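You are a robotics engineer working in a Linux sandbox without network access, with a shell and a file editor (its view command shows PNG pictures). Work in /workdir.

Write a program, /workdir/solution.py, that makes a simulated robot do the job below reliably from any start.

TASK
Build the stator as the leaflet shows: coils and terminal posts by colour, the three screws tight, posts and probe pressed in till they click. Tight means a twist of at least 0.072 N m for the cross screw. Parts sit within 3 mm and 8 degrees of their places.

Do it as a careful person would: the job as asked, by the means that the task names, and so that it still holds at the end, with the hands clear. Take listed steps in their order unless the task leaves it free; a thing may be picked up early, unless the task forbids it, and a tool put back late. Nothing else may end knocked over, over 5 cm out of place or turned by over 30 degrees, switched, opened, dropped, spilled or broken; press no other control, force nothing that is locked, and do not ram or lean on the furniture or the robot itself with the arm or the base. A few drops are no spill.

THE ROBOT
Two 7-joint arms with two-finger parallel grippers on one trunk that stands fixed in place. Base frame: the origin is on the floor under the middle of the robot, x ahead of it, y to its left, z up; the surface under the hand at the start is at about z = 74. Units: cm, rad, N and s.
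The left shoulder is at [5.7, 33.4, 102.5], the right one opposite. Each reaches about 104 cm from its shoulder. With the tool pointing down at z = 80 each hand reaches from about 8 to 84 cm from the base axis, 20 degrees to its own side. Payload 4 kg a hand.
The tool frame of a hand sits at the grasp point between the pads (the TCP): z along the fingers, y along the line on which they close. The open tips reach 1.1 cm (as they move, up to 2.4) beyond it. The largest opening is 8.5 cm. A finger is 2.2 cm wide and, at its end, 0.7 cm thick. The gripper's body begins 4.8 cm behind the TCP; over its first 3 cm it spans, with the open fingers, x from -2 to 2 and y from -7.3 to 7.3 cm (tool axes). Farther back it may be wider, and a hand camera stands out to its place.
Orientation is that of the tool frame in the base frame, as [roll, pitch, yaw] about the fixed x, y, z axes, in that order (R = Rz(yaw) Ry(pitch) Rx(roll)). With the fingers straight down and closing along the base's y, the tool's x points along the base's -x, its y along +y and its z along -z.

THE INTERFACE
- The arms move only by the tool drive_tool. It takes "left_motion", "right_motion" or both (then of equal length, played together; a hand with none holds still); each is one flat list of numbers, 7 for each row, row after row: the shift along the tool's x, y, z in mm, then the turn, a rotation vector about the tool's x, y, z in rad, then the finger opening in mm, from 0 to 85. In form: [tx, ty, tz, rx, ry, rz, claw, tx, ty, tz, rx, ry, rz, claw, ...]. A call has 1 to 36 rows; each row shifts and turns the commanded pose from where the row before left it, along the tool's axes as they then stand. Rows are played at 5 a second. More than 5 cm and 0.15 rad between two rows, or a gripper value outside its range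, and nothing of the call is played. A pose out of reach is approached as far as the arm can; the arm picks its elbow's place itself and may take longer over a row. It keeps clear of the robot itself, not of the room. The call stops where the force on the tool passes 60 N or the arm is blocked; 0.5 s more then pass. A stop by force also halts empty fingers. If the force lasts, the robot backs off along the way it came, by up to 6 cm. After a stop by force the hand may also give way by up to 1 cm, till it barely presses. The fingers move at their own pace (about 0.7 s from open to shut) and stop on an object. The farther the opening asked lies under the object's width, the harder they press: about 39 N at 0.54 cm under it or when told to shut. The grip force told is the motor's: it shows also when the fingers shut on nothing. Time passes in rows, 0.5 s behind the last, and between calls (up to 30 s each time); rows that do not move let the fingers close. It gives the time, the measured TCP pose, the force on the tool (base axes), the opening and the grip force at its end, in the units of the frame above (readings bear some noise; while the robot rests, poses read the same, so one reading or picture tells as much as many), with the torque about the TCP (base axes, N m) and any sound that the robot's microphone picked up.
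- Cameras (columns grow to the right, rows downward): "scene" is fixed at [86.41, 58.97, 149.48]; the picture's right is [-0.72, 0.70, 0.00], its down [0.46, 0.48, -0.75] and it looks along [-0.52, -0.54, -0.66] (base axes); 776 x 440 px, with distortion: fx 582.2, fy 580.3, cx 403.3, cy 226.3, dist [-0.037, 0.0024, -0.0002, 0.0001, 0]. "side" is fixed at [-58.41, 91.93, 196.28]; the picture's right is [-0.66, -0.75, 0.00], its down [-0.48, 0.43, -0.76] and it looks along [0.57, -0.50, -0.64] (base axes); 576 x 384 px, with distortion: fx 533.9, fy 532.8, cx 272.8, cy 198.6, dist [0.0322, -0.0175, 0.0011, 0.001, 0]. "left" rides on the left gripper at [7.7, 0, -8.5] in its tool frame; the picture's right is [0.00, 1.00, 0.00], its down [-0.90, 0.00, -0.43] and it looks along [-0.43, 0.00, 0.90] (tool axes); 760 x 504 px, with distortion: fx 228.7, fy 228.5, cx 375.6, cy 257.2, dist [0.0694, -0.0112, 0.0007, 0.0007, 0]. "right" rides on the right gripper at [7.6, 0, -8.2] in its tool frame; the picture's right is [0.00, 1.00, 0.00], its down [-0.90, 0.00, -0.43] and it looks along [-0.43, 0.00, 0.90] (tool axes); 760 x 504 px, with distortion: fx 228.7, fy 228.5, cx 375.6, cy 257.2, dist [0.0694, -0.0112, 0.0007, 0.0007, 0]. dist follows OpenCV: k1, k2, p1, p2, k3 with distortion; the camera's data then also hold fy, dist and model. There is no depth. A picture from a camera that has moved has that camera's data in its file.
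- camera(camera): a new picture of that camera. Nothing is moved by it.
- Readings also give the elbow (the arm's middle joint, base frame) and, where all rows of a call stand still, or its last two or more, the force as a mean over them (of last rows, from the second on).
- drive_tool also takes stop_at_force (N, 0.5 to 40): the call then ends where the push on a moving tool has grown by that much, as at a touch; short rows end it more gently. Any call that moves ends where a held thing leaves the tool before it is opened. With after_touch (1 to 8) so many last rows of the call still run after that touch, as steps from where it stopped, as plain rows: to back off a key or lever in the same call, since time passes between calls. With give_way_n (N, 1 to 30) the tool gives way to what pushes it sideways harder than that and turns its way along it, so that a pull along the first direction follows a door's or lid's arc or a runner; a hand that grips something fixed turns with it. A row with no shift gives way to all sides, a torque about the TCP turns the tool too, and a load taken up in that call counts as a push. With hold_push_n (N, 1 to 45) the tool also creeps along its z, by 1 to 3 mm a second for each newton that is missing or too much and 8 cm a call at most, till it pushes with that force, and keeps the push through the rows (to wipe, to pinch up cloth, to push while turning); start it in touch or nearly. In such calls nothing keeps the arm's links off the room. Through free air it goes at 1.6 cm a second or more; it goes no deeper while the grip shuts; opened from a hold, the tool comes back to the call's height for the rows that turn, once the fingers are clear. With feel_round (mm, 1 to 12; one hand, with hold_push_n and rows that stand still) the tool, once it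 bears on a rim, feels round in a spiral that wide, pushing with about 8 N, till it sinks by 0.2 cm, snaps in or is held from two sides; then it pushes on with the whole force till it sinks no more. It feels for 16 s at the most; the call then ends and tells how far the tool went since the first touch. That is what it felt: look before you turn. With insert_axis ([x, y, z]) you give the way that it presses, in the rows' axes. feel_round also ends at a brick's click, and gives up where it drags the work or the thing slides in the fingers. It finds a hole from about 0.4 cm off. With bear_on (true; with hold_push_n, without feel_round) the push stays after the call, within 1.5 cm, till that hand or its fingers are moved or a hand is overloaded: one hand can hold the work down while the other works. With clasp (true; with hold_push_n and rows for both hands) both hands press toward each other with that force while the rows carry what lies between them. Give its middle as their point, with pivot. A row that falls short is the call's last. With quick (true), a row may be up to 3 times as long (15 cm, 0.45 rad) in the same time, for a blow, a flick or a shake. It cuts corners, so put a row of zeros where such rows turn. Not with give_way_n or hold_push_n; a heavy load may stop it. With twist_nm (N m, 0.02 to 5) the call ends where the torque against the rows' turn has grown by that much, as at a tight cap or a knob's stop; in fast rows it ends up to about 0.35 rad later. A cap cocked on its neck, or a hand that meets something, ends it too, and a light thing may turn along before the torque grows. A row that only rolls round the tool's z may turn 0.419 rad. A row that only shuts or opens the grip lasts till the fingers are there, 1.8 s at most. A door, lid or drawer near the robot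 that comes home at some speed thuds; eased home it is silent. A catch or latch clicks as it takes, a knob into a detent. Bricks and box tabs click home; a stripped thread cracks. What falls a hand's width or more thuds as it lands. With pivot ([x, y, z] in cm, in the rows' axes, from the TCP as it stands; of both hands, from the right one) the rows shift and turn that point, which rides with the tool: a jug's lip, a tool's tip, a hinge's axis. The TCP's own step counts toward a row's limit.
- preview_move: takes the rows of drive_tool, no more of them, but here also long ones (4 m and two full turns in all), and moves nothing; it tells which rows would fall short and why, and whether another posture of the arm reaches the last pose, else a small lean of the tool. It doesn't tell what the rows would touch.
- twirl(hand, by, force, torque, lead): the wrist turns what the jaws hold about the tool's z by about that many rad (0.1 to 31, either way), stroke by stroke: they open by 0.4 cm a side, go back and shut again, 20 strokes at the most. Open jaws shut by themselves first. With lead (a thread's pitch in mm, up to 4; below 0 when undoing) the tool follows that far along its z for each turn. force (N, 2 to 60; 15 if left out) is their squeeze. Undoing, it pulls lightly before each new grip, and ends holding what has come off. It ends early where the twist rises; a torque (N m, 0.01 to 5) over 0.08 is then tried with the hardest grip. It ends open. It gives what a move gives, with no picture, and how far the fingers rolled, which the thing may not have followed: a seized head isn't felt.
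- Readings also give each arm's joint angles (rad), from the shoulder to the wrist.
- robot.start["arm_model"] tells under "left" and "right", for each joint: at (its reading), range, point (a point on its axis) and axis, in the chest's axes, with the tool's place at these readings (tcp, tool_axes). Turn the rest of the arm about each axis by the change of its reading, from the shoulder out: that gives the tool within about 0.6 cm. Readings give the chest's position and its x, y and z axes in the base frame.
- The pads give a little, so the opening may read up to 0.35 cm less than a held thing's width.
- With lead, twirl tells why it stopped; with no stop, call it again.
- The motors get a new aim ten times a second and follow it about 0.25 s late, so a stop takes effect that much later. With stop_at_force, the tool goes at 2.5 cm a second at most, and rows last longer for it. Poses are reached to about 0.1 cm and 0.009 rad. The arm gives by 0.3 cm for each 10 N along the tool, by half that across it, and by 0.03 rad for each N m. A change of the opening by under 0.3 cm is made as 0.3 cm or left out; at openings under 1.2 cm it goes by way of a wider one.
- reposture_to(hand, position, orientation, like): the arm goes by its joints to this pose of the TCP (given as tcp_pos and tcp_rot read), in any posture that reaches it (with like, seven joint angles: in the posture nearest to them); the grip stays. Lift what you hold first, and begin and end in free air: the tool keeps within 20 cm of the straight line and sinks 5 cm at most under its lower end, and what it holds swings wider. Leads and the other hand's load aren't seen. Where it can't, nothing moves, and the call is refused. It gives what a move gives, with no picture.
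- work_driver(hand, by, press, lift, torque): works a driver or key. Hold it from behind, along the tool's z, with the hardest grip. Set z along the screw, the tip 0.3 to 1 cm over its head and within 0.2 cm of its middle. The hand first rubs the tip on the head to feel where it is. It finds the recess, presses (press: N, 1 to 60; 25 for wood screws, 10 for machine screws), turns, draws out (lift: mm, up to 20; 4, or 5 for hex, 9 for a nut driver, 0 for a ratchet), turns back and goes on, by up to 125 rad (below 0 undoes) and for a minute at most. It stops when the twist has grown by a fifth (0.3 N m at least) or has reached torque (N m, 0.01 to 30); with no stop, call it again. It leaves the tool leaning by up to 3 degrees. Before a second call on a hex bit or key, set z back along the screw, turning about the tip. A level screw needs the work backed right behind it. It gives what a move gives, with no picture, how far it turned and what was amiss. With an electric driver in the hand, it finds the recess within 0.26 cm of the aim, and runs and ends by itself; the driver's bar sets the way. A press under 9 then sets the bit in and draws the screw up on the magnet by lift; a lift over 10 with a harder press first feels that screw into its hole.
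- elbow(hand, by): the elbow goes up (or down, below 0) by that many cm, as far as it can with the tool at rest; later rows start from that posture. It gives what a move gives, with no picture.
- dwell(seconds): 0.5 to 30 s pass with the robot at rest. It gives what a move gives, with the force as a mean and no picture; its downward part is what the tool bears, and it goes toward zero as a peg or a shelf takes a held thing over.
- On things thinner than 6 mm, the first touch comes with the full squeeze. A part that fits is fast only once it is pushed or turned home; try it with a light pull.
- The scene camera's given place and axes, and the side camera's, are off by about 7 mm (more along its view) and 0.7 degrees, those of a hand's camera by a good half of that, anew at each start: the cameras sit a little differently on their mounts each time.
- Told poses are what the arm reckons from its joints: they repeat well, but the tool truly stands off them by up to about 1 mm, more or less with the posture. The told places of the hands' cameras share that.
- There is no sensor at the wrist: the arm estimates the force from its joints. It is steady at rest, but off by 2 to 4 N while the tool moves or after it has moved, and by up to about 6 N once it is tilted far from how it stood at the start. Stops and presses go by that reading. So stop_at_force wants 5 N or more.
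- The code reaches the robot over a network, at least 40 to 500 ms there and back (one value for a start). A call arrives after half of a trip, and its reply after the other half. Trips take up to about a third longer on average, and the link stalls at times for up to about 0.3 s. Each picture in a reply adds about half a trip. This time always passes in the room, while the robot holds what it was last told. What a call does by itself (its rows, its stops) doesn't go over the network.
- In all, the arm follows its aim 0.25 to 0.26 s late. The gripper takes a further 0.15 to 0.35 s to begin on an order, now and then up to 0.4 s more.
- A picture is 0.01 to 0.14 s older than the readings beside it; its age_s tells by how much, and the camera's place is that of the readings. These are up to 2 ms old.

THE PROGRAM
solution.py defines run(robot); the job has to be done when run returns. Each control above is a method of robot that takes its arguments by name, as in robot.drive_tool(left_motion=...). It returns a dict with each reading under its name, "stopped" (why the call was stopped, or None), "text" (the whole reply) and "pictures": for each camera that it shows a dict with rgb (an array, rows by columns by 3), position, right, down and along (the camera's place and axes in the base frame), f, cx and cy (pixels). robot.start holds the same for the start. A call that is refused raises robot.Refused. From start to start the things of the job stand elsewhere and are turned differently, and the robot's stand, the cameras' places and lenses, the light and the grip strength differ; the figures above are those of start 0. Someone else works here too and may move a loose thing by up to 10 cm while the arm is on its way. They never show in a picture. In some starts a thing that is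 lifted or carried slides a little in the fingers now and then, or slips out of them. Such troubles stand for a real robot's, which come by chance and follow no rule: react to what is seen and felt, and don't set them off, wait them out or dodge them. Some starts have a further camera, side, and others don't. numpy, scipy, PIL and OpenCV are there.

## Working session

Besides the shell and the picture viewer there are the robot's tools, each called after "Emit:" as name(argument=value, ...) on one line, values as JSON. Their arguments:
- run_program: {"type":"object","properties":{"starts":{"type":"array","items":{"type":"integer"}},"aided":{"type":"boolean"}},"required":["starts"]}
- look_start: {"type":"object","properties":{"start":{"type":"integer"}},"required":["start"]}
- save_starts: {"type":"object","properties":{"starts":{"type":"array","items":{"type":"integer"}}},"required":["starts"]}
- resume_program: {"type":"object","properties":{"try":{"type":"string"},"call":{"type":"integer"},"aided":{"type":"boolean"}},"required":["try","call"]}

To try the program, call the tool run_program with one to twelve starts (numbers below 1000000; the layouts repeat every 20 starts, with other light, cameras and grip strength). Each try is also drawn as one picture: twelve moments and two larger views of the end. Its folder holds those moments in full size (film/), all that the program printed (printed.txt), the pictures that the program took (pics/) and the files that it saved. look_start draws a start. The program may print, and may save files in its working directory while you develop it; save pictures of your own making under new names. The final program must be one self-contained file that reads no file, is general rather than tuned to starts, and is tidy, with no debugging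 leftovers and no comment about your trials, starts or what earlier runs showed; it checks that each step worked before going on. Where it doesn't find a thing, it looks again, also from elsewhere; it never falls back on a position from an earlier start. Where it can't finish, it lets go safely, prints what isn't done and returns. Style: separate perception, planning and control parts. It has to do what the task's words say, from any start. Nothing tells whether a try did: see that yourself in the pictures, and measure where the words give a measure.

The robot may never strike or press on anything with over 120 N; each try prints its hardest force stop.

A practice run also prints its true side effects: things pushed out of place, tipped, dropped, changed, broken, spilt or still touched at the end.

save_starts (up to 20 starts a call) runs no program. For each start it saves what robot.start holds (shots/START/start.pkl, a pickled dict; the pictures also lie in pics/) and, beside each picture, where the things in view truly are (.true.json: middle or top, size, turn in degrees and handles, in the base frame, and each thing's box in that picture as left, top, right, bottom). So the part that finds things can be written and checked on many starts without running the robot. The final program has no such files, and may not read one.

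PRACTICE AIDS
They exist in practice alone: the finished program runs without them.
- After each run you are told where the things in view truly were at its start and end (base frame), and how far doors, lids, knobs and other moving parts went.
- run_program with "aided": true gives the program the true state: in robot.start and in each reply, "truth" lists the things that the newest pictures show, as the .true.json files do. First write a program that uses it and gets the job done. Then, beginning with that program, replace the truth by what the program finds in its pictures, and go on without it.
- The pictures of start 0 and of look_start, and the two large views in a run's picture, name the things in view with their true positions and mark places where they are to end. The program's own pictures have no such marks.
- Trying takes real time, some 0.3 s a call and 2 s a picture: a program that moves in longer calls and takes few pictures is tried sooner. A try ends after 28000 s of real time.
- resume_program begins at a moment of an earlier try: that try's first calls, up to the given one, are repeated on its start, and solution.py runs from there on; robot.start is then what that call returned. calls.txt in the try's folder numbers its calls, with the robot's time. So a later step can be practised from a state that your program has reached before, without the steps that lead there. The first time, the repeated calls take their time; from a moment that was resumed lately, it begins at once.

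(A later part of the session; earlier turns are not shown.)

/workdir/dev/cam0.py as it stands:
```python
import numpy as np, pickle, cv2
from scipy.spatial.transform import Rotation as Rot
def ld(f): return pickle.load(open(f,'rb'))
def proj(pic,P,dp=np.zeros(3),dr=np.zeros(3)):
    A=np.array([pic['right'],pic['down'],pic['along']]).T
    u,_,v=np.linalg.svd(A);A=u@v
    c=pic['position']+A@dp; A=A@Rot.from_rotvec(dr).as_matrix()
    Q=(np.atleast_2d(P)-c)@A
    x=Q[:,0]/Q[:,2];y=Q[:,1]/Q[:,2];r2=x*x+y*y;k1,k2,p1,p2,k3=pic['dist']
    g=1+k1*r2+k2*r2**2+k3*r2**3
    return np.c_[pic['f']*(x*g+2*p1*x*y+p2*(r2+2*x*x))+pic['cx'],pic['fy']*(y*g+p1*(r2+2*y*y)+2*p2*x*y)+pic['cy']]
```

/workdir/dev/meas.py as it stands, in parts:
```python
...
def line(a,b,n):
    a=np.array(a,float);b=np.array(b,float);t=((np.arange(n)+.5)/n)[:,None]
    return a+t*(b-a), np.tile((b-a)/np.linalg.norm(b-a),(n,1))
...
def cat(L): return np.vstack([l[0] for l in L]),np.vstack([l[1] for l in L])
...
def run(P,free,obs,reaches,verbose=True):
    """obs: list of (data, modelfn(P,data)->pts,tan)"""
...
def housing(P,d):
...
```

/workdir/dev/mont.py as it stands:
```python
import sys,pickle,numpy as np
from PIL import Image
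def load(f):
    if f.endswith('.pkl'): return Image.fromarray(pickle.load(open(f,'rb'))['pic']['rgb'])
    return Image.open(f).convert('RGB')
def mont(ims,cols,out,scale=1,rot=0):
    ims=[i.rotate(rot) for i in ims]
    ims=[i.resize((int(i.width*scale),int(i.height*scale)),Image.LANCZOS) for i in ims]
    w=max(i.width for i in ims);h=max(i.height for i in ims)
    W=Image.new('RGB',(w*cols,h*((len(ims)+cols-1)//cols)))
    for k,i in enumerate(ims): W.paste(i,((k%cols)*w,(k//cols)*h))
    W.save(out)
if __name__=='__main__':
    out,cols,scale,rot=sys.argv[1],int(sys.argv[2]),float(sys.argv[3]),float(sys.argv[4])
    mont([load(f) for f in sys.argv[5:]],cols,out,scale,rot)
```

View /workdir/tmp/a.png

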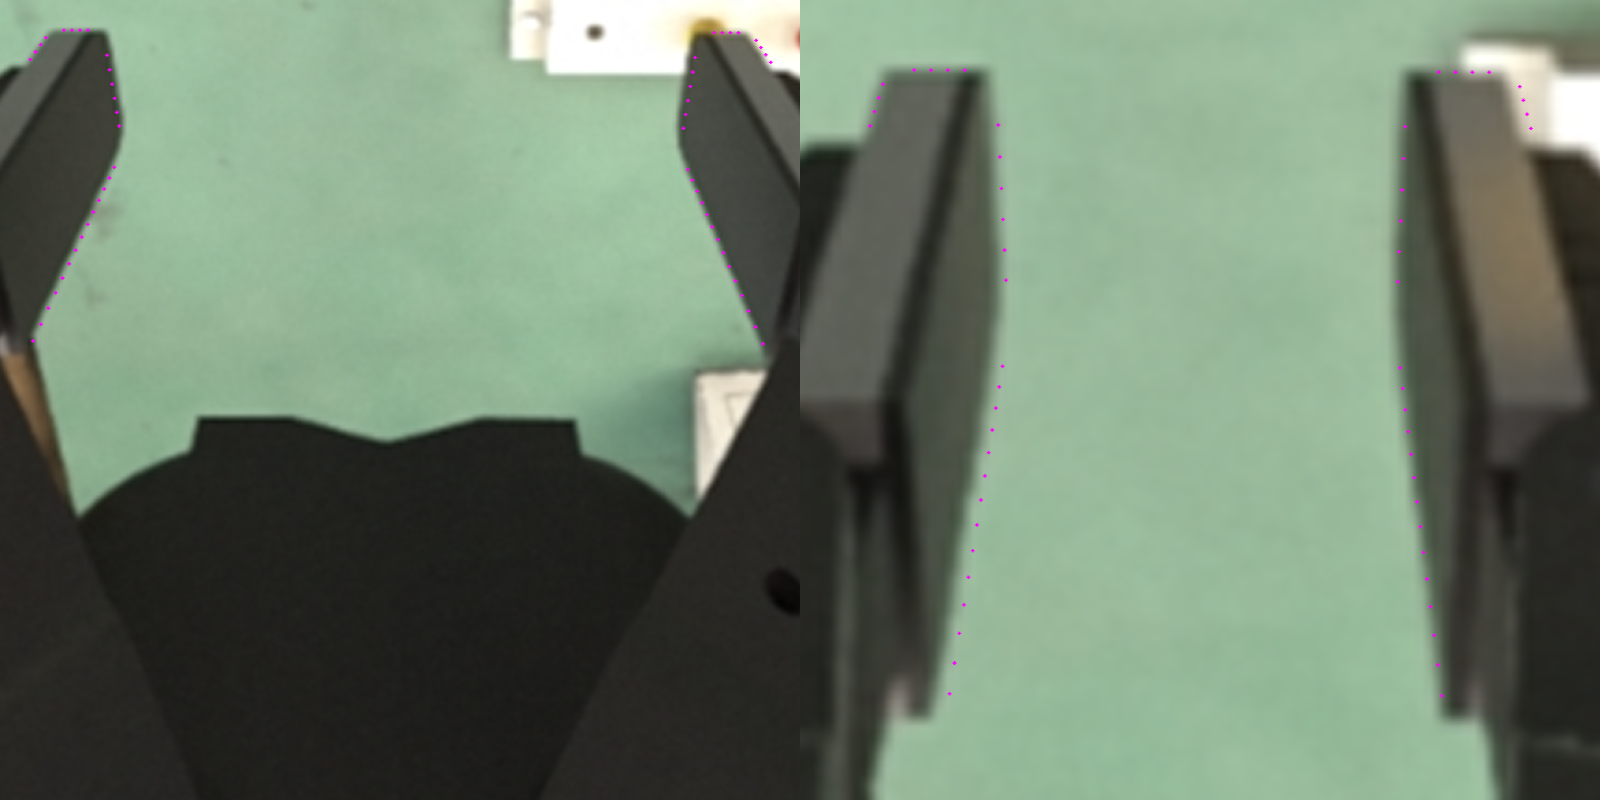

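```bash
cd /workdir && cat > dev/t2.py <<'E'
from meas import *
R='runs/006_start0/'
for mode in (0,1,.5):
    H=[(ld(R+f'h{k}.pkl'),housing) for k in range(7)]
    G=[(ld(R+f'r{k}.pkl'),ring) for k in range(5)]
    for d,_ in H+G:
        p=d['pic'];A0=np.array([p['right'],p['down'],p['along']]).T
        A=d['R']@Rot.from_rotvec([-.3497,-.3492,1.5425]).as_matrix()*mode+(1-mode)*A0
        p['position']=(d['p']+d['R']@[7.575,0,-8.31])*mode+(1-mode)*p['position'];p['right'],p['down'],p['along']=A.T
    P=ld('tmp/P.pkl')
    run(P,'cx cy rx ry rz hx hy hyaw gx gy gyaw cz'.split(),H+G,[2,1.5,1.5])
    for d in H[:7]:
        Q=dict(P);run(Q,'cx cy cz rx ry rz'.split(),[d],[1.5,1.5],mode==0 and d is H[0]); 
        if mode==0: print(np.round([Q[k]-P[k] for k in 'cx cy cz rx ry rz'.split()],3))
def pads(P,d):
    s=d['gap']/2+P['ds'];dz=P['k']*(np.sqrt(5.715**2-(d['gap']/2-P['o'])**2)-np.sqrt(5.715**2-P['o']**2));tip=P['tip']+dz;w=1.1;L=[]
    for g in (-1,1):
        L+=[line([w,g*(s+.15),tip],[w,g*(s+.6),tip],4),line([w,g*(s+P['th']),tip-.2],[w,g*(s+P['th']),tip-.8],4)]
        if d['gap']>1: L+=[line([w-.4,g*s,P['tip2']+dz],[-w+.4,g*s,P['tip2']+dz],6),line([-P['w'],g*s,tip-.4],[-P['w'],g*s,tip-3.3],14)]
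    X,T=cat(L);return (X+[0,P['dy'],0])@d['R'].T+d['p'],T@d['R'].T
O=[(ld(f'runs/006_start0/g{g}.pkl'),pads) for g in (85,60,40,28,20,14)]
P=ld('tmp/P.pkl');P.update(ds=0,tip=2.2,tip2=2.2,k=1,o=.52,w=1.1,th=.7,dy=0)
run(P,['tip','th','dy'],O,[4,3,2]);pr=run(P,['tip','tip2','th','ds','k','o','w','dy'],O,[2,1.5,1.5])
E
python3 dev/t2.py
```

```text
med res 0.2533530816197962 n 4260 4528
{'cx': 0.192, 'cy': 0.376, 'rx': -0.014, 'ry': -0.021, 'rz': -0.048, 'hx': 41.049, 'hy': 1.272, 'hyaw': -2.622, 'gx': 32.929, 'gy': -24.709, 'gyaw': -9.695, 'cz': -1.199}
med res 0.22306953300496157 n 325 354
{'cx': 0.222, 'cy': 0.336, 'cz': -1.223, 'rx': -0.035, 'ry': -0.041, 'rz': -0.064}
[ 0.029 -0.039 -0.024 -0.021 -0.02  -0.016]
[ 0.015 -0.019  0.025  0.003 -0.011 -0.02 ]
[ 0.055 -0.032  0.017 -0.    -0.017 -0.014]
[ 0.041  0.068  0.017  0.021 -0.036 -0.005]
[-0.002 -0.032 -0.007 -0.026  0.01   0.012]
[-0.04   0.005 -0.011  0.003  0.029  0.011]
[ 0.04  -0.026  0.014 -0.021 -0.016 -0.003]
med res 0.28403541626915546 n 4229 4528
{'cx': 0.189, 'cy': 0.36, 'rx': -0.02, 'ry': -0.017, 'rz': -0.079, 'hx': 41.072, 'hy': 1.248, 'hyaw': -2.606, 'gx': 32.915, 'gy': -24.711, 'gyaw': -9.677, 'cz': -1.217}
med res 0.24888468636404376 n 4262 4528
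{'cx': 0.192, 'cy': 0.368, 'rx': -0.016, 'ry': -0.02, 'rz': -0.062, 'hx': 41.06, 'hy': 1.259, 'hyaw': -2.616, 'gx': 32.922, 'gy': -24.71, 'gyaw': -9.688, 'cz': -1.208}
med res 0.35121711049474846 n 336 336
{'tip': 2.033, 'th': 0.667, 'dy': -0.037}
med res 0.12366544812517592 n 335 336
{'tip': 2.047, 'tip2': 2.42, 'th': 0.637, 'ds': 0.031, 'k': 0.869, 'o': 0.364, 'w': 1.112, 'dy': -0.038}
```

```bash
cd /workdir && df -h . | tail -1
cat > src/10_common.py <<'E'
"""Build the blower stator of the leaflet with two arms.

The order is the leaflet's: red, yellow and blue coils, connection ring, screws, terminal
posts, probe.  Lengths are in cm, angles in rad unless a name says degrees, and a pose is a
4 x 4 matrix.  The file has five parts: geometry, perception, planning, control, the job.
"""
import itertools
from dataclasses import dataclass

import cv2
import numpy as np
from scipy.spatial.transform import Rotation


# ======================================================================================
# Geometry: poses, the parts and the gripper
# ======================================================================================

X, Y, Z = np.eye(3)


def frame(rotation=np.eye(3), origin=(0.0, 0.0, 0.0)):
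    pose = np.eye(4)
    pose[:3, :3], pose[:3, 3] = rotation, origin
    return pose


def shift(x=0.0, y=0.0, z=0.0):
    return frame(origin=(x, y, z))


def turn(vector):
    return frame(Rotation.from_rotvec(vector).as_matrix())


def twist(vector):
    """The pose of a shift (first three numbers) and a rotation vector (last three)."""
    return shift(*vector[:3]) @ turn(vector[3:])


def nudged(pose, vector):
    """The pose shifted and turned about its own origin, both in the outer frame's axes."""
    return frame(turn(vector[3:])[:3, :3] @ pose[:3, :3], pose[:3, 3] + vector[:3])


def inverse(pose):
    return frame(pose[:3, :3].T, -pose[:3, :3].T @ pose[:3, 3])


def apply(pose, points):
    return np.asarray(points, float) @ pose[:3, :3].T + pose[:3, 3]


def level(position, yaw):
    return shift(*position) @ turn(yaw * Z)


def pointing_down(position, yaw):
    """A tool pose with the fingers straight down and the camera looking towards yaw."""
    return level(position, yaw) @ turn(np.pi * Y)


def raised(pose, height):
    return shift(z=height) @ pose


def yaw_of(pose):
    return np.arctan2(pose[1, 0], pose[0, 0])


def rotation_between(a, b):
    return Rotation.from_matrix(a[:3, :3].T @ b[:3, :3]).as_rotvec()


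def distance(a, b):
    """The horizontal distance of two points."""
    return float(np.hypot(a[0] - b[0], a[1] - b[1]))


def unit(vector):
    return vector / np.linalg.norm(vector, axis=-1, keepdims=True)


def wrap(angle):
    return (angle + np.pi) % (2 * np.pi) - np.pi


def polar(radius, degrees, height):
    angle = np.radians(degrees)
    return np.stack(np.broadcast_arrays(radius * np.cos(angle), radius * np.sin(angle), height), -1)


def grid(xs, ys, zs):
    return np.array(list(itertools.product(*map(np.atleast_1d, (xs, ys, zs)))), float)


# The housing's frame lies on the bench under its axis, with x towards the probe's pillar.
# A coil's frame lies under the stator's axis too, with x through the coil's middle.  The
# ring's frame is the housing's, lifted onto the pillars.
BASE_HALF, BASE_TOP = 7.3, 1.2
RIM_INNER, RIM_OUTER, RIM_TOP = 4.67, 5.31, 3.86
BOSS_RADIUS, BOSS_TOP = 1.8, 2.56
PILLAR_TOP = 6.5
SCREW_CIRCLE, SCREW_DEGREES = 6.1, (35, 145, 270)
PROBE_SEAT = np.array([6.3, 0.0, 5.45])
POCKET_DEGREES = {"red": (0, 180), "yellow": (60, 240), "blue": (120, 300)}

YOKE_INNER, YOKE_OUTER, YOKE_DEGREES, YOKE_TOP = 3.89, 4.63, 26.6, 5.17
SHOE_INNER, SHOE_OUTER, SHOE_DEGREES, SHOE_TOP = 2.04, 2.35, 24.5, 4.95
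COIL_MIDDLE, COIL_WIDTH, COIL_HEIGHT = 3.24, 2.76, 6.2

RING_INNER, RING_OUTER, RING_TOP = 3.51, 5.21, 0.8
EYELET_CIRCLE, SOCKET_CIRCLE, SOCKET_TOP = 4.3, 4.4, 1.87
SOCKET_DEGREES = {"blue": 90, "red": 210, "yellow": 330}

RACK_HALF, RACK_HALF_WIDTH, RACK_TOP = 12.2, 1.7, 1.3
RACK_HOLES = 3.6 * np.arange(-3, 4)
LEAFLET_HALF, LEAFLET_DEPTH, LEAFLET_HEIGHT = 21.0, 19.3, 26.5


@dataclass(frozen=True)
class Peg:
    """A small round part.  Its frame has the origin at the tip and z towards the head."""
    name: str
    colour: str
    sections: tuple     # (from, to, radius, material)
    lean: float         # how far the axis rises towards the head when the part lies
    stem_end: float     # the fingers that lift it off the bench reach this far from the tip
    grip_start: float   # the fingers that insert it reach down to this height

    @property
    def length(self):
        return self.sections[-1][1]

    @property
    def stem(self):
        """The length that goes into the hole."""
        return self.sections[0][1]

    @property
    def radius(self):
        return max(section[2] for section in self.sections)

    def width(self, low, high):
        return 2 * max(r for start, end, r, _ in self.sections if start < high and end > low)


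SCREW = Peg("screw", "steel", ((0.0, 1.6, 0.21, "steel"), (1.6, 2.0, 0.43, "steel")),
            lean=0.15, stem_end=1.3, grip_start=1.62)
POSTS = [Peg(f"{colour} post", colour,
             ((0.0, 0.9, 0.25, "brass"), (0.9, 2.5, 0.7, colour),
              (2.5, 2.75, 0.45, "brass"), (2.75, 3.4, 0.25, "brass")),
             lean=0.0, stem_end=0.75, grip_start=1.35) for colour in SOCKET_DEGREES]
PROBE = Peg("probe", "green", ((0.0, 2.4, 0.28, "steel"), (2.4, 3.0, 0.7, "steel"), (3.0, 5.4, 0.62, "green")),
            lean=-0.02, stem_end=2.2, grip_start=3.4)

OPEN = 8.5
PAD_HALF, PAD_THICKNESS, PAD_LENGTH = 1.1, 0.72, 3.75


def fingertip(gap):
    """How far the fingertips reach beyond the TCP at this opening."""
    return 2.42 + 0.869 * (np.sqrt(5.715 ** 2 - (gap / 2 - 0.364) ** 2) - 5.703)


def gripper_boxes(gap):
    """The fingers and the palm as boxes (low corner, high corner) in the tool frame."""
    half, tip = gap / 2, fingertip(gap)
    finger = [(PAD_HALF, half, half + PAD_THICKNESS, tip - PAD_LENGTH, tip),
              (0.75, half + 0.7, half + 1.45, tip - 4.5, tip - 0.9),
              (1.95, half + 0.1, half + 1.6, tip - 6.2, tip - 3.75),
              (1.4, half + 1.0, half + 3.6, tip - 6.5, tip - 4.3),
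              (1.95, 0.7 + 0.2 * half, 5.4 + 0.45 * half, -8.5, tip - 5.7)]
    boxes = [((-3.8, -4.4, -14.0), (3.8, 4.4, -6.6))]
    for x, inner, outer, back, front in finger:
        boxes += [((-x, inner, back), (x, outer, front)), ((-x, -outer, back), (x, -inner, front))]
    return np.array(boxes)


def corners(box):
    return grid(*box.T)


E
cat > src/20_perception.py <<'E'
# ======================================================================================
# Perception: pictures, finding things in them, and fitting their outlines
# ======================================================================================

BENCH_RGB = np.array([112.0, 160.0, 128.0], np.float32)

# Colour mixes that are higher inside a material than around it.
CONTRAST = {"red": (1.0, -0.6, -0.3), "yellow": (0.6, 0.5, -1.0), "blue": (-0.8, -0.1, 1.0),
            "green": (-0.8, 0.8, -0.5), "copper": (1.0, 0.0, -0.4), "brass": (1.0, 0.0, -0.8),
            "steel": (1.0, -0.6, 0.4), "bright": (0.45, 0.1, 0.45), "dark": (-0.3, -0.4, -0.3),
            "unlike bench": (0.6, -1.3, 0.4)}


def ramp(value, low, high):
    return np.clip((value - low) / (high - low), 0.0, 1.0)


def balanced(rgb):
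    """The picture with its exposure and colour cast set by the green of the bench."""
    image = cv2.GaussianBlur(rgb.astype(np.float32), (0, 0), 0.6)
    pixels = image[::4, ::4].reshape(-1, 3)
    lead = (pixels[:, 1] - pixels[:, [0, 2]].max(1)) / (pixels[:, 1] + 10)
    green = pixels[(lead > 0.04) & (lead < 0.35) & (pixels[:, 1] > 70)]
    return image * (BENCH_RGB / np.median(green, 0)) if len(green) > 200 else image


def material_maps(image):
    """For each material, how much every pixel looks like it, from 0 to 1."""
    r, g, b = cv2.split(image)
    top = np.maximum(np.maximum(r, g), b) + 12
    lead = (g - np.maximum(r, b)) / top
    maps = {"red": ramp((r - g - 1.5 * np.maximum(g - b, 0)) / top, 0.1, 0.28),
            "yellow": ramp((np.minimum(r, g) - b - 0.5 * np.maximum(r - g, 0)) / top, 0.16, 0.3),
            "blue": ramp((b - 0.5 * (r + g)) / top, 0.12, 0.26),
            "green": ramp(lead, 0.28, 0.4),
            "dark": ramp(top, 125, 85)}
    warm = ramp((r - b) / top, 0.12, 0.3)
    maps["bench"] = ramp(lead, 0.03, 0.09) * (1 - maps["green"]) * ramp(top, 45, 65)
    maps["brass"] = warm * (1 - maps["red"])
    maps["copper"] = maps["brass"] * (1 - maps["yellow"])
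    maps["pale"] = ramp(np.minimum(r, b), 105, 145) * ramp(lead, 0.09, 0.03)
    plain = 0.5 * (r / BENCH_RGB[0] + b / BENCH_RGB[2]) - 0.75 * g / BENCH_RGB[1]
    around = cv2.medianBlur(np.clip(plain * 200, 0, 255).astype(np.uint8), 31) / np.float32(200)
    maps["steel"] = ramp(plain - around, 0.05, 0.17) * (1 - warm) * (1 - maps["blue"]) * ramp(top, 85, 115)
    return maps


class Mount:
    """How a hand camera sits on its hand: as told, and the error of that, in camera axes."""

    def __init__(self):
        self.readings = []
        self.error = np.zeros(6)

    @property
    def told(self):
        mean = np.mean(self.readings, 0)
        return frame(Rotation.from_matrix(mean[:3, :3]).as_matrix(), mean[:3, 3])


class View:
    """One picture of a hand camera, with the geometry to relate it to the room."""

    def __init__(self, picture, tool, gap, mount):
        axes = np.array([picture["right"], picture["down"], picture["along"]]).T
        self.told = frame(Rotation.from_matrix(axes).as_matrix(), picture["position"])
        self.gap, self.mount = gap, mount
        mount.readings.append(inverse(tool) @ self.told)
        self.focal = np.array([picture["f"], picture.get("fy", picture["f"])])
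        self.centre = np.array([picture["cx"], picture["cy"]])
        self.distortion = np.array(picture.get("dist", np.zeros(5)), float)
        self.image = balanced(picture["rgb"])
        self.other_hands = []   # (tool pose, gap) of hands that may hide things
        self._maps = self._clear = None

    @property
    def camera(self):
        return self.told @ twist(self.mount.error)

    @property
    def eye(self):
        return self.camera[:3, 3]

    @property
    def tool(self):
        return self.told @ inverse(self.mount.told)

    def pixels(self, points):
        """Where points given in the camera's frame appear."""
        depth = np.maximum(points[..., 2], 0.3)
        x, y = points[..., 0] / depth, points[..., 1] / depth
        k1, k2, p1, p2, k3 = self.distortion
        square = np.minimum(x * x + y * y, 4.0)
        gain = 1 + square * (k1 + square * (k2 + square * k3))
        bent = np.stack([x * gain + 2 * p1 * x * y + p2 * (square + 2 * x * x),
                         y * gain + p1 * (square + 2 * y * y) + 2 * p2 * x * y], -1)
        return bent * self.focal + self.centre

    def project(self, points):
        return self.pixels(apply(inverse(self.camera), points))

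    def on_plane(self, pixels, height):
        """The points at this height that the pixels show."""
        flat = cv2.undistortPoints(((pixels - self.centre) / self.focal).reshape(-1, 1, 2),
                                   np.eye(3), self.distortion).reshape(-1, 2)
        rays = np.c_[flat, np.ones(len(flat))] @ self.camera[:3, :3].T
        return self.eye + rays * ((height - self.eye[2]) / np.minimum(rays[:, 2], -1e-3))[:, None]

    def sees(self, points, margin=0.08):
        """Which points lie in the picture and are not behind a gripper."""
        pixels = self.project(points)
        seen = ((pixels > 6) & (pixels < np.array(self.image.shape[1::-1]) - 7)).all(1)
        for tool, gap in [(self.tool, self.gap)] + self.other_hands:
            eye = apply(inverse(tool), self.eye)
            rays = apply(inverse(tool), points) - eye + 1e-9
            for low, high in gripper_boxes(gap):
                a, b = (low - margin - eye) / rays, (high + margin - eye) / rays
                enter, leave = np.minimum(a, b).max(1), np.maximum(a, b).min(1)
                seen &= ~((enter < leave) & (leave > 0) & (enter < 1))
        return seen

    @property
    def clear(self):
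        """The pixels that the camera's own hand leaves free."""
        if self._clear is None:
            mask = np.ones(self.image.shape[:2], np.uint8)
            for box in gripper_boxes(self.gap):
                ends = corners(box)
                points = np.concatenate([a + np.linspace(0, 1, 9)[:, None] * (b - a)
                                         for a, b in itertools.combinations(ends, 2)])
                points = apply(inverse(self.camera) @ self.tool, points)
                pixels = self.pixels(points[points[:, 2] > 1.0])
                cv2.fillConvexPoly(mask, cv2.convexHull(pixels.round().astype(np.int32)), 0)
            self._clear = cv2.erode(mask, np.ones((5, 5), np.uint8), borderValue=0) > 0
        return self._clear

    def material(self, name):
        if self._maps is None:
            self._maps = material_maps(self.image)
        if name not in self._maps:
            self._maps[name] = 1 - self._maps[name.removeprefix("not ")]
        return self._maps[name]

    def lookup(self, values, points):
        """The map's values where the points appear, and which of them are in clear view."""
        pixels = self.project(points).round().astype(int)
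        column = np.clip(pixels[..., 0], 0, values.shape[1] - 1)
        row = np.clip(pixels[..., 1], 0, values.shape[0] - 1)
        return values[row, column], self.clear[row, column]


# ---- Coarse search: a pattern says which materials are expected at which points. ----

@dataclass
class Pattern:
    marks: list         # (material, points); the first point of the first entry is the anchor
    threshold: float
    size: float         # two finds nearer than this are the same thing
    middle: tuple = (0.0, 0.0, 0.0)
    pitch: float = 0.25     # the step of the search


def agreement(view, pattern, places, floor):
    """How well the picture shows the pattern at each place (x, y, yaw), from 0 to 1."""
    places = np.atleast_2d(places)
    cos, sin = np.cos(places[:, 2:]), np.sin(places[:, 2:])
    total = np.zeros(len(places))
    for material, points in pattern.marks:
        x, y, z = points.T
        placed = np.stack(np.broadcast_arrays(places[:, :1] + cos * x - sin * y,
                                              places[:, 1:2] + sin * x + cos * y, floor + z), -1)
        values, clear = view.lookup(view.material(material), placed)
        total += np.log(0.03 + 0.97 * (values * clear).sum(1) / np.maximum(clear.sum(1), 0.6 * len(points)))
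    return np.exp(total / len(pattern.marks))


def climb(view, pattern, place, floor):
    """The best place near a guess, and its agreement."""
    extent = max(np.abs(points[:, :2] - pattern.middle[:2]).max() for _, points in pattern.marks)
    steps = grid(*[np.linspace(-1, 1, 5)] * 3)
    middle = complex(*pattern.middle[:2])
    for scale in pattern.pitch * np.array([1.6, 1.0, 0.6, 0.3]):
        trials = place + scale * steps / [1, 1, extent]
        drift = middle * (np.exp(1j * place[2]) - np.exp(1j * trials[:, 2]))
        trials[:, :2] += np.c_[drift.real, drift.imag]
        scores = agreement(view, pattern, trials, floor)
        place = trials[scores >= scores.max() - 0.004].mean(0)
    return place, float(agreement(view, pattern, place, floor)[0])


def search(view, pattern, floor, allowed, most=8):
    """The places, best first, at which the picture shows the pattern: (agreement, pose)."""
    material, anchors = pattern.marks[0]
    rows, columns = np.nonzero((view.material(material) > 0.5) & view.clear)
    if not len(rows):
        return []
    spots = view.on_plane(np.c_[columns, rows].astype(float), floor + anchors[0, 2])
    spots = spots[np.unique(np.round(spots[:, :2] / pattern.pitch), axis=0, return_index=True)[1]]
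    spots = spots[np.hypot(*(spots - view.eye)[:, :2].T) < 1.7 * (view.eye[2] - floor)]
    spots = spots[allowed(spots)]
    extent = max(np.linalg.norm((points - anchors[0])[:, :2], axis=1).max() for _, points in pattern.marks)
    yaws = np.linspace(-np.pi, np.pi, int(np.clip(3.5 * extent / pattern.pitch, 24, 150)), endpoint=False)
    spots = spots[::1 + len(spots) * len(yaws) // 250000]
    if not len(spots):
        return []
    origins = ((spots[:, 0] + 1j * spots[:, 1])[:, None] - complex(*anchors[0, :2]) * np.exp(1j * yaws)).ravel()
    places = np.c_[origins.real, origins.imag, np.tile(yaws, len(spots))]
    scores = np.concatenate([agreement(view, pattern, part, floor)
                             for part in np.array_split(places, 1 + len(places) // 20000)])
    middles = origins + complex(*pattern.middle[:2]) * np.exp(1j * places[:, 2])
    finds = []
    for _ in range(4 * most):
        best = int(np.argmax(scores))
        if scores[best] < 0.6 * pattern.threshold:
            break
        scores[(np.abs(middles - middles[best]) < pattern.size) & (np.abs(wrap(places[:, 2] - places[best, 2])) < 0.8)] = 0
        place, score = climb(view, pattern, places[best], floor)
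        if score >= pattern.threshold:
            finds.append((score, level((*place[:2], floor), place[2])))
    return distinct(finds, pattern)[:most]


def distinct(finds, pattern):
    kept = []
    for score, pose in sorted(finds, key=lambda find: -find[0]):
        middle = apply(pose, pattern.middle)
        if all(distance(middle, apply(other, pattern.middle)) > pattern.size for _, other in kept):
            kept.append((score, pose))
    return kept


def agreement_at(view, pattern, pose):
    return float(agreement(view, pattern, [pose[0, 3], pose[1, 3], yaw_of(pose)], pose[2, 3])[0])


def around(centres, radius, count=6):
    return (np.atleast_2d(centres)[:, None] + polar(radius, np.arange(count) * 360 / count, 0.0)).reshape(-1, 3)


PILLARS = polar(SCREW_CIRCLE, SCREW_DEGREES, PILLAR_TOP)
EYELETS = polar(EYELET_CIRCLE, np.arange(0, 360, 60), RING_TOP + 0.02)
SOCKETS = {colour: polar(SOCKET_CIRCLE, degrees, SOCKET_TOP) for colour, degrees in SOCKET_DEGREES.items()}
EARS = polar(SCREW_CIRCLE, SCREW_DEGREES, RING_TOP)

HOUSING_PATTERN = Pattern(
    [(colour, polar(5.0, np.add.outer(POCKET_DEGREES[colour], (0, -8, 8)).ravel(), RIM_TOP))
     for colour in ("blue", "red", "yellow")]
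    + [("pale", polar(5.0, np.add.outer(np.arange(30, 360, 60), (-12, 12)).ravel(), RIM_TOP)),
       ("pale", around(PILLARS, 0.48)), ("pale", around(PROBE_SEAT, 0.55))], threshold=0.5, size=8.0)

RING_PATTERN = Pattern(
    [(colour, np.roll(around(socket, 0.5), 1, 0)) for colour, socket in SOCKETS.items()]
    + [("brass", around(EYELETS, 0.39, 4)), ("not bench", around(EARS, 0.5))], threshold=0.55, size=8.0)

RACK_PATTERN = Pattern(
    [("pale", grid(np.linspace(-11.8, 11.8, 12), (-1.2, 1.2), RACK_TOP)),
     ("not pale", grid(np.linspace(-11.8, 11.8, 12), 2.3, RACK_TOP)),
     ("not pale", grid(np.linspace(-11.8, 11.8, 12), -2.3, RACK_TOP)),
     ("bench", grid(np.linspace(-11.8, 11.8, 8), (-3.6, 3.6), 0.0)),
     ("not pale", grid((-13.9, 13.9), (-1.0, 0.0, 1.0), RACK_TOP))], threshold=0.8, size=12.0, pitch=0.5)

DRIVER_PATTERN = Pattern(
    [("yellow", grid((0.0, 0.4), (0.0, -0.4, 0.4), 2.2)), ("yellow", grid((-9.6, -9.0), (-0.9, 0.9), 2.4)),
     ("not bench", grid(np.linspace(-7, -2, 5), (-0.7, 0.7), 2.4)),
     ("not yellow", grid(np.linspace(-7, -2, 5), (-0.7, 0.7), 2.4)),
     ("steel", grid(np.linspace(2.5, 8, 8), 0.0, 1.0))], threshold=0.6, size=8.0, pitch=0.35)


def leaflet_pattern():
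    """The leaflet's frame lies in the middle of its lower edge, with x away from the reader."""
    def board(rise, sides):
        return np.concatenate([grid(0.62 * r, sides, r) for r in rise])
    across = np.linspace(-20, 20, 11)
    return Pattern([("pale", board([1.0], across)), ("bench", grid(-1.2, across, 0.0)),
                    ("pale", board([1.0, 3.0, 5.0], (-20.0, 20.0))), ("not pale", board([1.0, 3.0, 5.0], (-22.3, 22.3))),
                    ("not bench", board([3.0, 6.0], across))], threshold=0.75, size=25.0, pitch=0.8)


def coil_pattern(colour):
    spread = np.linspace(-1, 1, 7)
    return Pattern([(colour, polar(4.26, np.r_[6, 23 * spread], YOKE_TOP)), (colour, polar(2.2, 19 * spread, SHOE_TOP)),
                    ("brass", grid((2.8, 3.1, 3.4), (-0.4, 0.0, 0.4), 4.6)),
                    ("not " + colour, grid((2.9, 3.3), (-0.4, 0.4), 4.7)),
                    ("not " + colour, np.r_[polar(5.3, 24 * spread, YOKE_TOP), polar(4.26, (-36, 36), YOKE_TOP),
                                            polar(1.4, (-15, 0, 15), SHOE_TOP)])],
                   threshold=0.6, size=2.2, middle=(COIL_MIDDLE, 0.0, 0.0))


def lying(peg):
    """A lying part's pose over a level frame at its tip, whose x points to the head."""
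    rest = max(r * np.cos(peg.lean) - min(start * np.sin(peg.lean), end * np.sin(peg.lean))
               for start, end, r, _ in peg.sections)
    return shift(z=rest) @ turn((np.pi / 2 - peg.lean) * Y)


def peg_pattern(peg):
    def along(start, end, sides):
        return apply(lying(peg), grid(0.0, sides, np.linspace(start, end, 5)[[2, 0, 1, 3, 4]]))
    body = max(peg.sections, key=lambda section: (section[3] == peg.colour, section[2]))
    start, end, radius, material = body
    stem_radius, stem_material = peg.sections[0][2:]
    beside = np.r_[along(start, end, (-radius - 0.4, radius + 0.4)),
                   apply(lying(peg), grid(0.0, (-0.3, 0.0, 0.3), (-0.7, peg.length + 0.7)))]
    marks = [(material, along(start + 0.12, end - 0.12, (0.0, -0.6 * radius, 0.6 * radius))),
             (stem_material, along(0.2, peg.stem - 0.2, 0.0)),
             ("not " + material, beside),
             ("bench", along(0.1, 0.6 * peg.stem, (-stem_radius - 0.3, stem_radius + 0.3)))]
    if peg is SCREW:
        marks.append(("bench", beside))
    if peg in POSTS:
        marks.append(("brass", along(end + 0.15, peg.length - 0.15, 0.0)))
    return Pattern(marks, threshold=0.5, size=0.45 * peg.length, middle=(peg.length / 2, 0.0, 0.0), pitch=0.15)


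# ---- Fine fit: an outline is a set of points on edges, each with its outward direction. ----

@dataclass
class Outline:
    points: np.ndarray
    tangents: np.ndarray
    outward: np.ndarray
    mixes: np.ndarray

    def __add__(self, other):
        return Outline(*(np.r_[a, b] for a, b in zip(vars(self).values(), vars(other).values())))

    def __getitem__(self, chosen):
        return Outline(*(field[chosen] for field in vars(self).values()))


def joined(outlines):
    return sum(outlines[1:], outlines[0])


def arc_edge(centre, radius, material, degrees=(0, 360), hole=False, step=0.22):
    count = max(3, int(np.radians(degrees[1] - degrees[0]) * max(radius, 0.35) / step))
    angles = degrees[0] + (np.arange(count) + 0.5) / count * (degrees[1] - degrees[0])
    outward = polar(1.0, angles, 0.0)
    return Outline(centre + radius * outward, np.cross(Z, outward), -outward if hole else outward,
                   np.tile(CONTRAST[material], (count, 1)))


def line_edge(start, end, outward, material, step=0.2):
    start, end = np.array(start, float), np.array(end, float)
    count = max(2, int(np.linalg.norm(end - start) / step))
    points = start + ((np.arange(count) + 0.5) / count)[:, None] * (end - start)
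    return Outline(points, *(np.tile(row, (count, 1)) for row in (unit(end - start), outward, CONTRAST[material])))


def behind_cylinder(points, eye, centre, radius, low, high):
    """Which points an upright cylinder hides from the eye."""
    rays = points - eye + 1e-9
    flat, offset = rays[:, :2], np.asarray(centre)[:2] - eye[:2]
    square = (flat ** 2).sum(1)
    nearest = flat @ offset / square
    room = (radius ** 2 - offset @ offset) / square + nearest ** 2
    half = np.sqrt(np.maximum(room, 0))
    a, b = (low - eye[2]) / rays[:, 2], (high - eye[2]) / rays[:, 2]
    return np.maximum(nearest - half, np.minimum(a, b)) < np.minimum(np.minimum(nearest + half, np.maximum(a, b)), 0.995)


def pillar_edges(centre, radius, hole):
    return arc_edge(centre, radius, "bright") + arc_edge(centre, hole, "bright", hole=True)


def base_edges():
    sides = [line_edge(*apply(turn(angle * Z), grid(BASE_HALF, (-5.8, 5.8), BASE_TOP)), polar(1.0, np.degrees(angle), 0.0),
                       "unlike bench", step=0.6) for angle in np.arange(4) * np.pi / 2]
    return joined(sides)


def housing_outline(filled=()):
    """The housing's edges, less what the coils in the pockets at these degrees hide."""
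    edges = [arc_edge(BOSS_TOP * Z, BOSS_RADIUS, "bright", step=0.4), pillar_edges(PROBE_SEAT, 0.8, 0.3)]
    edges += [pillar_edges(pillar, 0.7, 0.26) for pillar in PILLARS]
    for colour, pockets in POCKET_DEGREES.items():
        for pocket in pockets:
            for material, degrees in ((colour, (pocket - 10, pocket + 10)), ("bright", (pocket + 14, pocket + 46))):
                edges += [arc_edge(RIM_TOP * Z, RIM_OUTER, material, degrees, step=0.4),
                          arc_edge(RIM_TOP * Z, RIM_INNER, material, degrees, hole=True, step=0.4)]
            edges += [line_edge(*polar(np.array([4.75, 5.25]), pocket + 11.9 * side, RIM_TOP),
                                polar(1.0, pocket + 102 * side, 0.0), colour) for side in (-1, 1)]
    whole = joined(edges)

    def outline(eye):
        hidden = np.zeros(len(whole.points), bool)
        for pillar in (*PILLARS, PROBE_SEAT):
            hidden |= behind_cylinder(whole.points, eye, pillar, 0.9, 0.0, pillar[2] - 0.1)
        for pocket in filled:
            for centre in polar(np.array([3.1, 3.9, 3.9]), pocket + np.array([0, -16, 16]), 0.0):
                hidden |= behind_cylinder(whole.points, eye, centre, 1.3, 0.0, BASE_TOP + YOKE_TOP)
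        return whole[~hidden]
    return outline


def ring_outline(posts=()):
    """The ring's edges, less what the posts of these colours hide."""
    rounds = [arc_edge(eyelet, 0.52, "copper") + arc_edge(eyelet, 0.256, "copper", hole=True) for eyelet in EYELETS]
    rounds += [arc_edge(socket, 0.755, colour) + arc_edge(socket, 0.267, colour, hole=True)
               for colour, socket in SOCKETS.items() if colour not in posts]
    whole = joined(rounds)

    def outline(eye):
        hidden = np.zeros(len(whole.points), bool)
        for colour, socket in SOCKETS.items():
            hidden |= behind_cylinder(whole.points, eye, socket, 0.85, 0.0, SOCKET_TOP + (2.5 if colour in posts else -0.1))
        return whole[~hidden]
    return outline


def coil_outline(colour):
    edges = []
    for inner, outer, half, top in ((YOKE_INNER, YOKE_OUTER, YOKE_DEGREES, YOKE_TOP),
                                    (SHOE_INNER, SHOE_OUTER, SHOE_DEGREES, SHOE_TOP)):
        edges += [arc_edge(top * Z, outer, colour, (2 - half, half - 2), step=0.15),
                  arc_edge(top * Z, inner, colour, (2 - half, half - 2), hole=True, step=0.15)]
        edges += [line_edge(*polar(np.array([inner + 0.05, outer - 0.05]), side * half, top),
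                            polar(1.0, side * (half + 90), 0.0), colour, step=0.1) for side in (-1, 1)]
    whole = joined(edges)
    return lambda eye: whole[~behind_cylinder(whole.points, eye, 4.3 * X, 0.3, YOKE_TOP, COIL_HEIGHT)]


def peg_outline(peg, above=-1.0):
    """A round part's silhouette, from this height over its tip upwards."""
    def outline(eye):
        bearing = np.degrees(np.arctan2(eye[1], eye[0]))
        edges = []
        for index, (start, end, radius, material) in enumerate(peg.sections):
            side = np.degrees(np.arccos(min(radius / np.hypot(*eye[:2]), 1.0)))
            own = [line_edge(*polar(radius, bearing + s * side, np.array([start + 0.06, end - 0.06])),
                             polar(1.0, bearing + s * side, 0.0), material, step=0.08) for s in (-1, 1)]
            for height, facing in ((start, -1), (end, 1)):
                far = (eye[2] - height) * facing > 0
                rim = arc_edge(height * Z, radius, material, np.array([-75, 75]) + bearing + 180 * far, step=0.08)
                rim.outward = rim.outward * abs(eye[2] - height) + facing * Z * np.hypot(*eye[:2])
                own.append(rim)
            own = joined(own)
            keep = own.points[:, 2] > above
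            for other, (low, high, size, stuff) in enumerate(peg.sections):
                if other != index:
                    beyond = eye + (own.points - eye) * (1.0 if material in SOCKET_DEGREES or material == "green" else 3.0)
                    keep &= ~behind_cylinder(beyond, eye, np.zeros(3), size + 0.04, low - 0.04, high + 0.04)
            edges.append(own[keep])
        return joined(edges)
    return outline


def pad_outline(gap):
    """The edges of the fingertips as the hand's own camera sees them, in the tool frame."""
    half, tip = gap / 2 + 0.03, fingertip(gap)
    edges = []
    for side in (-1, 1):
        edges += [line_edge(*grid(1.1, side * np.array([half + 0.1, half + 0.55]), tip - 0.373), Z, "dark", 0.05),
                  line_edge(*grid(1.1, side * (half + 0.637), (tip - 1.15, tip - 0.6)), side * Y, "dark", 0.1),
                  line_edge(*grid((-0.6, 0.6), side * half, tip), -side * Y, "dark", 0.1),
                  line_edge(*grid(-1.11, side * half, (tip - 3.5, tip - 0.8)), -X, "dark", 0.15)]
    whole = joined(edges)
    return lambda eye: whole


def edge_offsets(image, pixels, normals, mixes, reach):
    """How far out along each normal the nearest strong edge lies, and its strength."""
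    steps = np.arange(-np.ceil(reach) - 1, np.ceil(reach) + 1.01, 0.5)
    spots = (pixels[:, None] + steps[:, None] * normals[:, None]).astype(np.float32)
    profile = np.einsum("nsc,nc->ns", cv2.remap(image, spots[..., 0], spots[..., 1], cv2.INTER_CUBIC), mixes)
    fall = profile[:, :-2] - profile[:, 2:]
    before, middle, after, steps = fall[:, :-2], fall[:, 1:-1], fall[:, 2:], steps[2:-2]
    peaks = np.where((middle >= before) & (middle >= after), np.maximum(middle, 0), 0)
    best = np.arange(len(pixels)), np.argmax(peaks * np.exp(-0.5 * (steps / reach) ** 2), 1)
    bend = np.minimum(before[best] - 2 * middle[best] + after[best], -1e-6)
    return steps[best[1]] + np.clip(0.25 * (before[best] - after[best]) / bend, -0.5, 0.5), peaks[best]


@dataclass
class Sighting:
    view: View
    outline: object     # the eye's place in the thing's frame -> Outline
    place: object       # the unknowns -> the thing's pose in the camera's frame
    screened: bool = True


def fit(sightings, spreads, reaches=(4.0, 3.0, 2.0, 1.5, 1.5), start=None):
    """Find the unknowns, a priori zero with these spreads, that lay the outlines on edges.

    Returns them with the share of each outline that was found.
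    """
    spreads = np.array(spreads, float)
    values = np.zeros(len(spreads)) if start is None else np.array(start, float)
    probes = 1e-4 * np.eye(len(values))
    for reach in reaches:
        slopes, offsets, weights, counts = [], [], [], []
        for sighting in sightings:
            view, pose = sighting.view, sighting.place(values)
            edge = sighting.outline(inverse(pose)[:3, 3])
            if sighting.screened:
                edge = edge[view.sees(apply(view.camera @ pose, edge.points))]
            counts.append(len(edge.points))
            if not counts[-1]:
                continue
            pixels = view.pixels(apply(pose, edge.points))
            along = unit(view.pixels(apply(pose, edge.points + 0.01 * edge.tangents)) - pixels + 1e-12)
            normals = np.c_[along[:, 1], -along[:, 0]]
            out = view.pixels(apply(pose, edge.points + 0.01 * unit(edge.outward))) - pixels
            normals *= np.where((normals * out).sum(1) < 0, -1, 1)[:, None]
            offset, strength = edge_offsets(view.image, pixels, normals, edge.mixes, reach)
            slopes.append(np.stack([((view.pixels(apply(sighting.place(values + probe), edge.points)) - pixels)
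                                     * normals).sum(1) / 1e-4 for probe in probes], 1))
            offsets.append(offset)
            weights.append(ramp(strength, 3.0, 14.0))
        if not slopes:
            return values, np.zeros(len(sightings))
        slopes, offsets, weights = np.concatenate(slopes), np.concatenate(offsets), np.concatenate(weights)
        step = np.zeros(len(values))
        for width in reach * np.array([2.0, 0.8, 0.4, 0.3, 0.3, 0.3]):
            trust = weights / (1 + ((offsets - slopes @ step) / width) ** 2)
            step = np.linalg.solve(slopes.T @ (slopes * trust[:, None]) + np.diag(spreads ** -2),
                                   slopes.T @ (trust * offsets) - values / spreads ** 2)
        values = values + step
    found = (np.abs(offsets - slopes @ step) < 0.9) & (weights > 0.25)
    return values, np.array([part.sum() / max(len(part), 12) for part in np.split(found, np.cumsum(counts)[:-1])])


RESTING = (0.5, 0.5, 0.1, 1e-3, 1e-3, 0.15)
FREE = (0.5, 0.5, 0.5, 0.1, 0.1, 0.15)


def refine(view, outline, pose, spreads=RESTING, pivot=(0.0, 0.0, 0.0), axes=np.eye(4), **options):
    """A thing's pose fitted to one picture, and the share of its outline that was found.

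    The spreads are those of a shift and a turn about the pivot, along the given axes.
    """
    hinge = frame(axes[:3, :3], apply(pose, pivot))
    rest, seen = inverse(hinge) @ pose, inverse(view.camera) @ hinge
    values, found = fit([Sighting(view, outline, lambda x: seen @ twist(x) @ rest)], spreads, **options)
    return hinge @ twist(values) @ rest, float(found[0])


def calibrate(finger_views, housing_views, housing):
    """Set a hand camera's mount error from its own fingertips and from views of the housing.

    Each view of the housing may have a small error of the arm of its own.  Returns the
    housing's pose and the least share of an outline that was found.
    """
    mount = finger_views[0].mount
    tool = inverse(mount.told)
    fingers = [Sighting(view, pad_outline(view.gap), lambda x: inverse(twist(x[:6])) @ tool, screened=False)
               for view in finger_views]
    outline = housing_outline()

    def seen_from(view, index):
        def place(x):
            arm = x[10 + 6 * index:16 + 6 * index]
            return inverse(view.told @ twist(x[:6])) @ nudged(housing, np.r_[x[6:9], 0, 0, x[9]] + arm)
        return Sighting(view, outline, place)

    spreads = [1.0] * 3 + [0.01] * 3 + [1.0, 1.0, 1.0, 0.1] + ([0.025] * 3 + [0.0015] * 3) * len(housing_views)
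    start = np.r_[mount.error, np.zeros(len(spreads) - 6)]
    values, found = fit(fingers + [seen_from(view, index) for index, view in enumerate(housing_views)],
                        spreads, (4.0, 3.0, 2.0, 1.5, 1.5, 1.5), start)
    mount.error = values[:6]
    return nudged(housing, np.r_[values[6:9], 0, 0, values[9]]), float(found.min())


def calibrate_roughly(view):
    """Set a hand camera's mount error from the open fingertips alone."""
    mount = view.mount
    tool = inverse(mount.told)
    sighting = Sighting(view, pad_outline(view.gap), lambda x: inverse(twist(x)) @ tool, screened=False)
    trials = [fit([sighting], [1.0] * 3 + [0.003] * 3, (14.0, 10.0, 6.0, 3.0, 2.0, 1.5), np.r_[start, 0, 0, 0])
              for start in np.r_[np.zeros((1, 3)), 0.6 * np.eye(3), -0.6 * np.eye(3)]]
    mount.error, found = max(trials, key=lambda trial: trial[1][0])
    return float(found[0])


E
cat > dev/lib.py <<'E'
import glob,pickle,json,sys,time
sys.path.insert(0,'/workdir/dev')
for _f in sorted(glob.glob('/workdir/src/*.py')): exec(compile(open(_f).read(),_f,'exec'),globals())
from PIL import Image
from mont import mont
np.set_printoptions(precision=3,suppress=True,linewidth=170)
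def ld(f): return pickle.load(open(f,'rb'))
def start_view(s,n):
    st=ld(f'/workdir/shots/{s}/start.pkl')
    tool=frame(Rotation.from_euler('xyz',st[n+'_tcp_rot']).as_matrix(),st[n+'_tcp_pos'])
    return View(st['pictures'][n],tool,st[n+'_finger_gap'],Mount())
def start_truth(s):
    seen={}
    for f in sorted(glob.glob(f'/workdir/shots/{s}/pics/*.true.json')):
        for t in json.load(open(f))['things']: seen[(t['name'],tuple(t['centre']))]=t
    return list(seen.values())
def old_view(f,mount):
    d=ld(f); return View(d['pic'],frame(d['R'],d['p']),d['gap'],mount)
def overlay(view,points,size=500,pad=10,window=None,colours=None,r=1.2):
    """points: list of arrays of world points"""
    uvs=[view.project(p) for p in points]
    if window is None:
        al=np.concatenate(uvs); lo=al.min(0)-pad;hi=al.max(0)+pad
    else: lo,hi=np.array(window[:2],float),np.array(window[2:],float)
    s=size/max(hi-lo); wh=np.ceil((hi-lo)*s).astype(int) if window is not None else (size,size)
    if window is None: lo=(lo+hi)/2-size/s/2
    im=cv2.warpAffine(np.clip(view.image,0,255).astype(np.uint8),np.array([[s,0,-lo[0]*s],[0,s,-lo[1]*s]]),tuple(map(int,wh)),flags=cv2.INTER_CUBIC)
    cols=colours or [(255,0,255),(0,255,255),(255,128,0),(0,0,0),(255,255,255),(255,0,0),(0,0,255)]
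    for k,uv in enumerate(uvs):
        for p in (uv-lo)*s:
            if np.abs(p).max()<5000: cv2.circle(im,(int(p[0]*16),int(p[1]*16)),int(r*16),cols[k%len(cols)],-1,cv2.LINE_AA,4)
    return Image.fromarray(im)
def outline_points(view,outline,pose):
    e=outline(apply(inverse(pose),view.eye));p=apply(pose,e.points);return p[view.sees(p)]
def pattern_points(pattern,pose): return [apply(pose,p) for _,p in pattern.marks]
E
cat > dev/t3.py <<'E'
from lib import *
ims=[]
every=lambda p:np.ones(len(p),bool)
for s in range(20):
    T=start_truth(s);out=[]
    for n in ('right','left'):
        v=start_view(s,n);t=time.time();f=calibrate_roughly(v)
        out.append(f'{n[0]} {v.mount.error[:3]} {f:.2f}')
        H=search(v,HOUSING_PATTERN,74,every,1)
        th=[t for t in T if t['name']=='stator housing'][0]
        if H: out.append(f'H {H[0][0]:.2f} {distance(H[0][1][:2,3],th["centre"]):.1f} {np.degrees(wrap(yaw_of(H[0][1])-np.radians(th["yaw"]))):.0f}')
        if n=='right':
            pts=[]
            for nm,pat in (('G',RING_PATTERN),('K',RACK_PATTERN),('D',DRIVER_PATTERN),('L',leaflet_pattern())):
                F=search(v,pat,74,every,1)
                if F: out.append(f'{nm} {F[0][0]:.2f}'+(f' {F[0][1][:2,3].round(1)} {np.degrees(yaw_of(F[0][1])):.0f}' if nm in 'KL' else ''));pts+=pattern_points(pat,F[0][1])
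            if s in (0,9): 
                v.image[~v.clear]+=np.float32([60,0,0]);ims.append(overlay(v,pts,900,window=(0,0,760,504)))
    print(s,' | '.join(out),flush=True)
mont(ims,2,'tmp/a.png')
E
time python3 dev/t3.py
```

```text
/dev/vda        252G  1.6G   80G   2% /bash: src/10_common.py: No such file or directory
bash: src/20_perception.py: No such file or directory
Traceback (most recent call last):
  File "/workdir/dev/t3.py", line 1, in <module>
    from lib import *
  File "/workdir/dev/lib.py", line 6, in <module>
    np.set_printoptions(precision=3,suppress=True,linewidth=170)
    ^^
NameError: name 'np' is not defined

real	0m0.363s
user	0m0.288s
sys	0m0.040s
```

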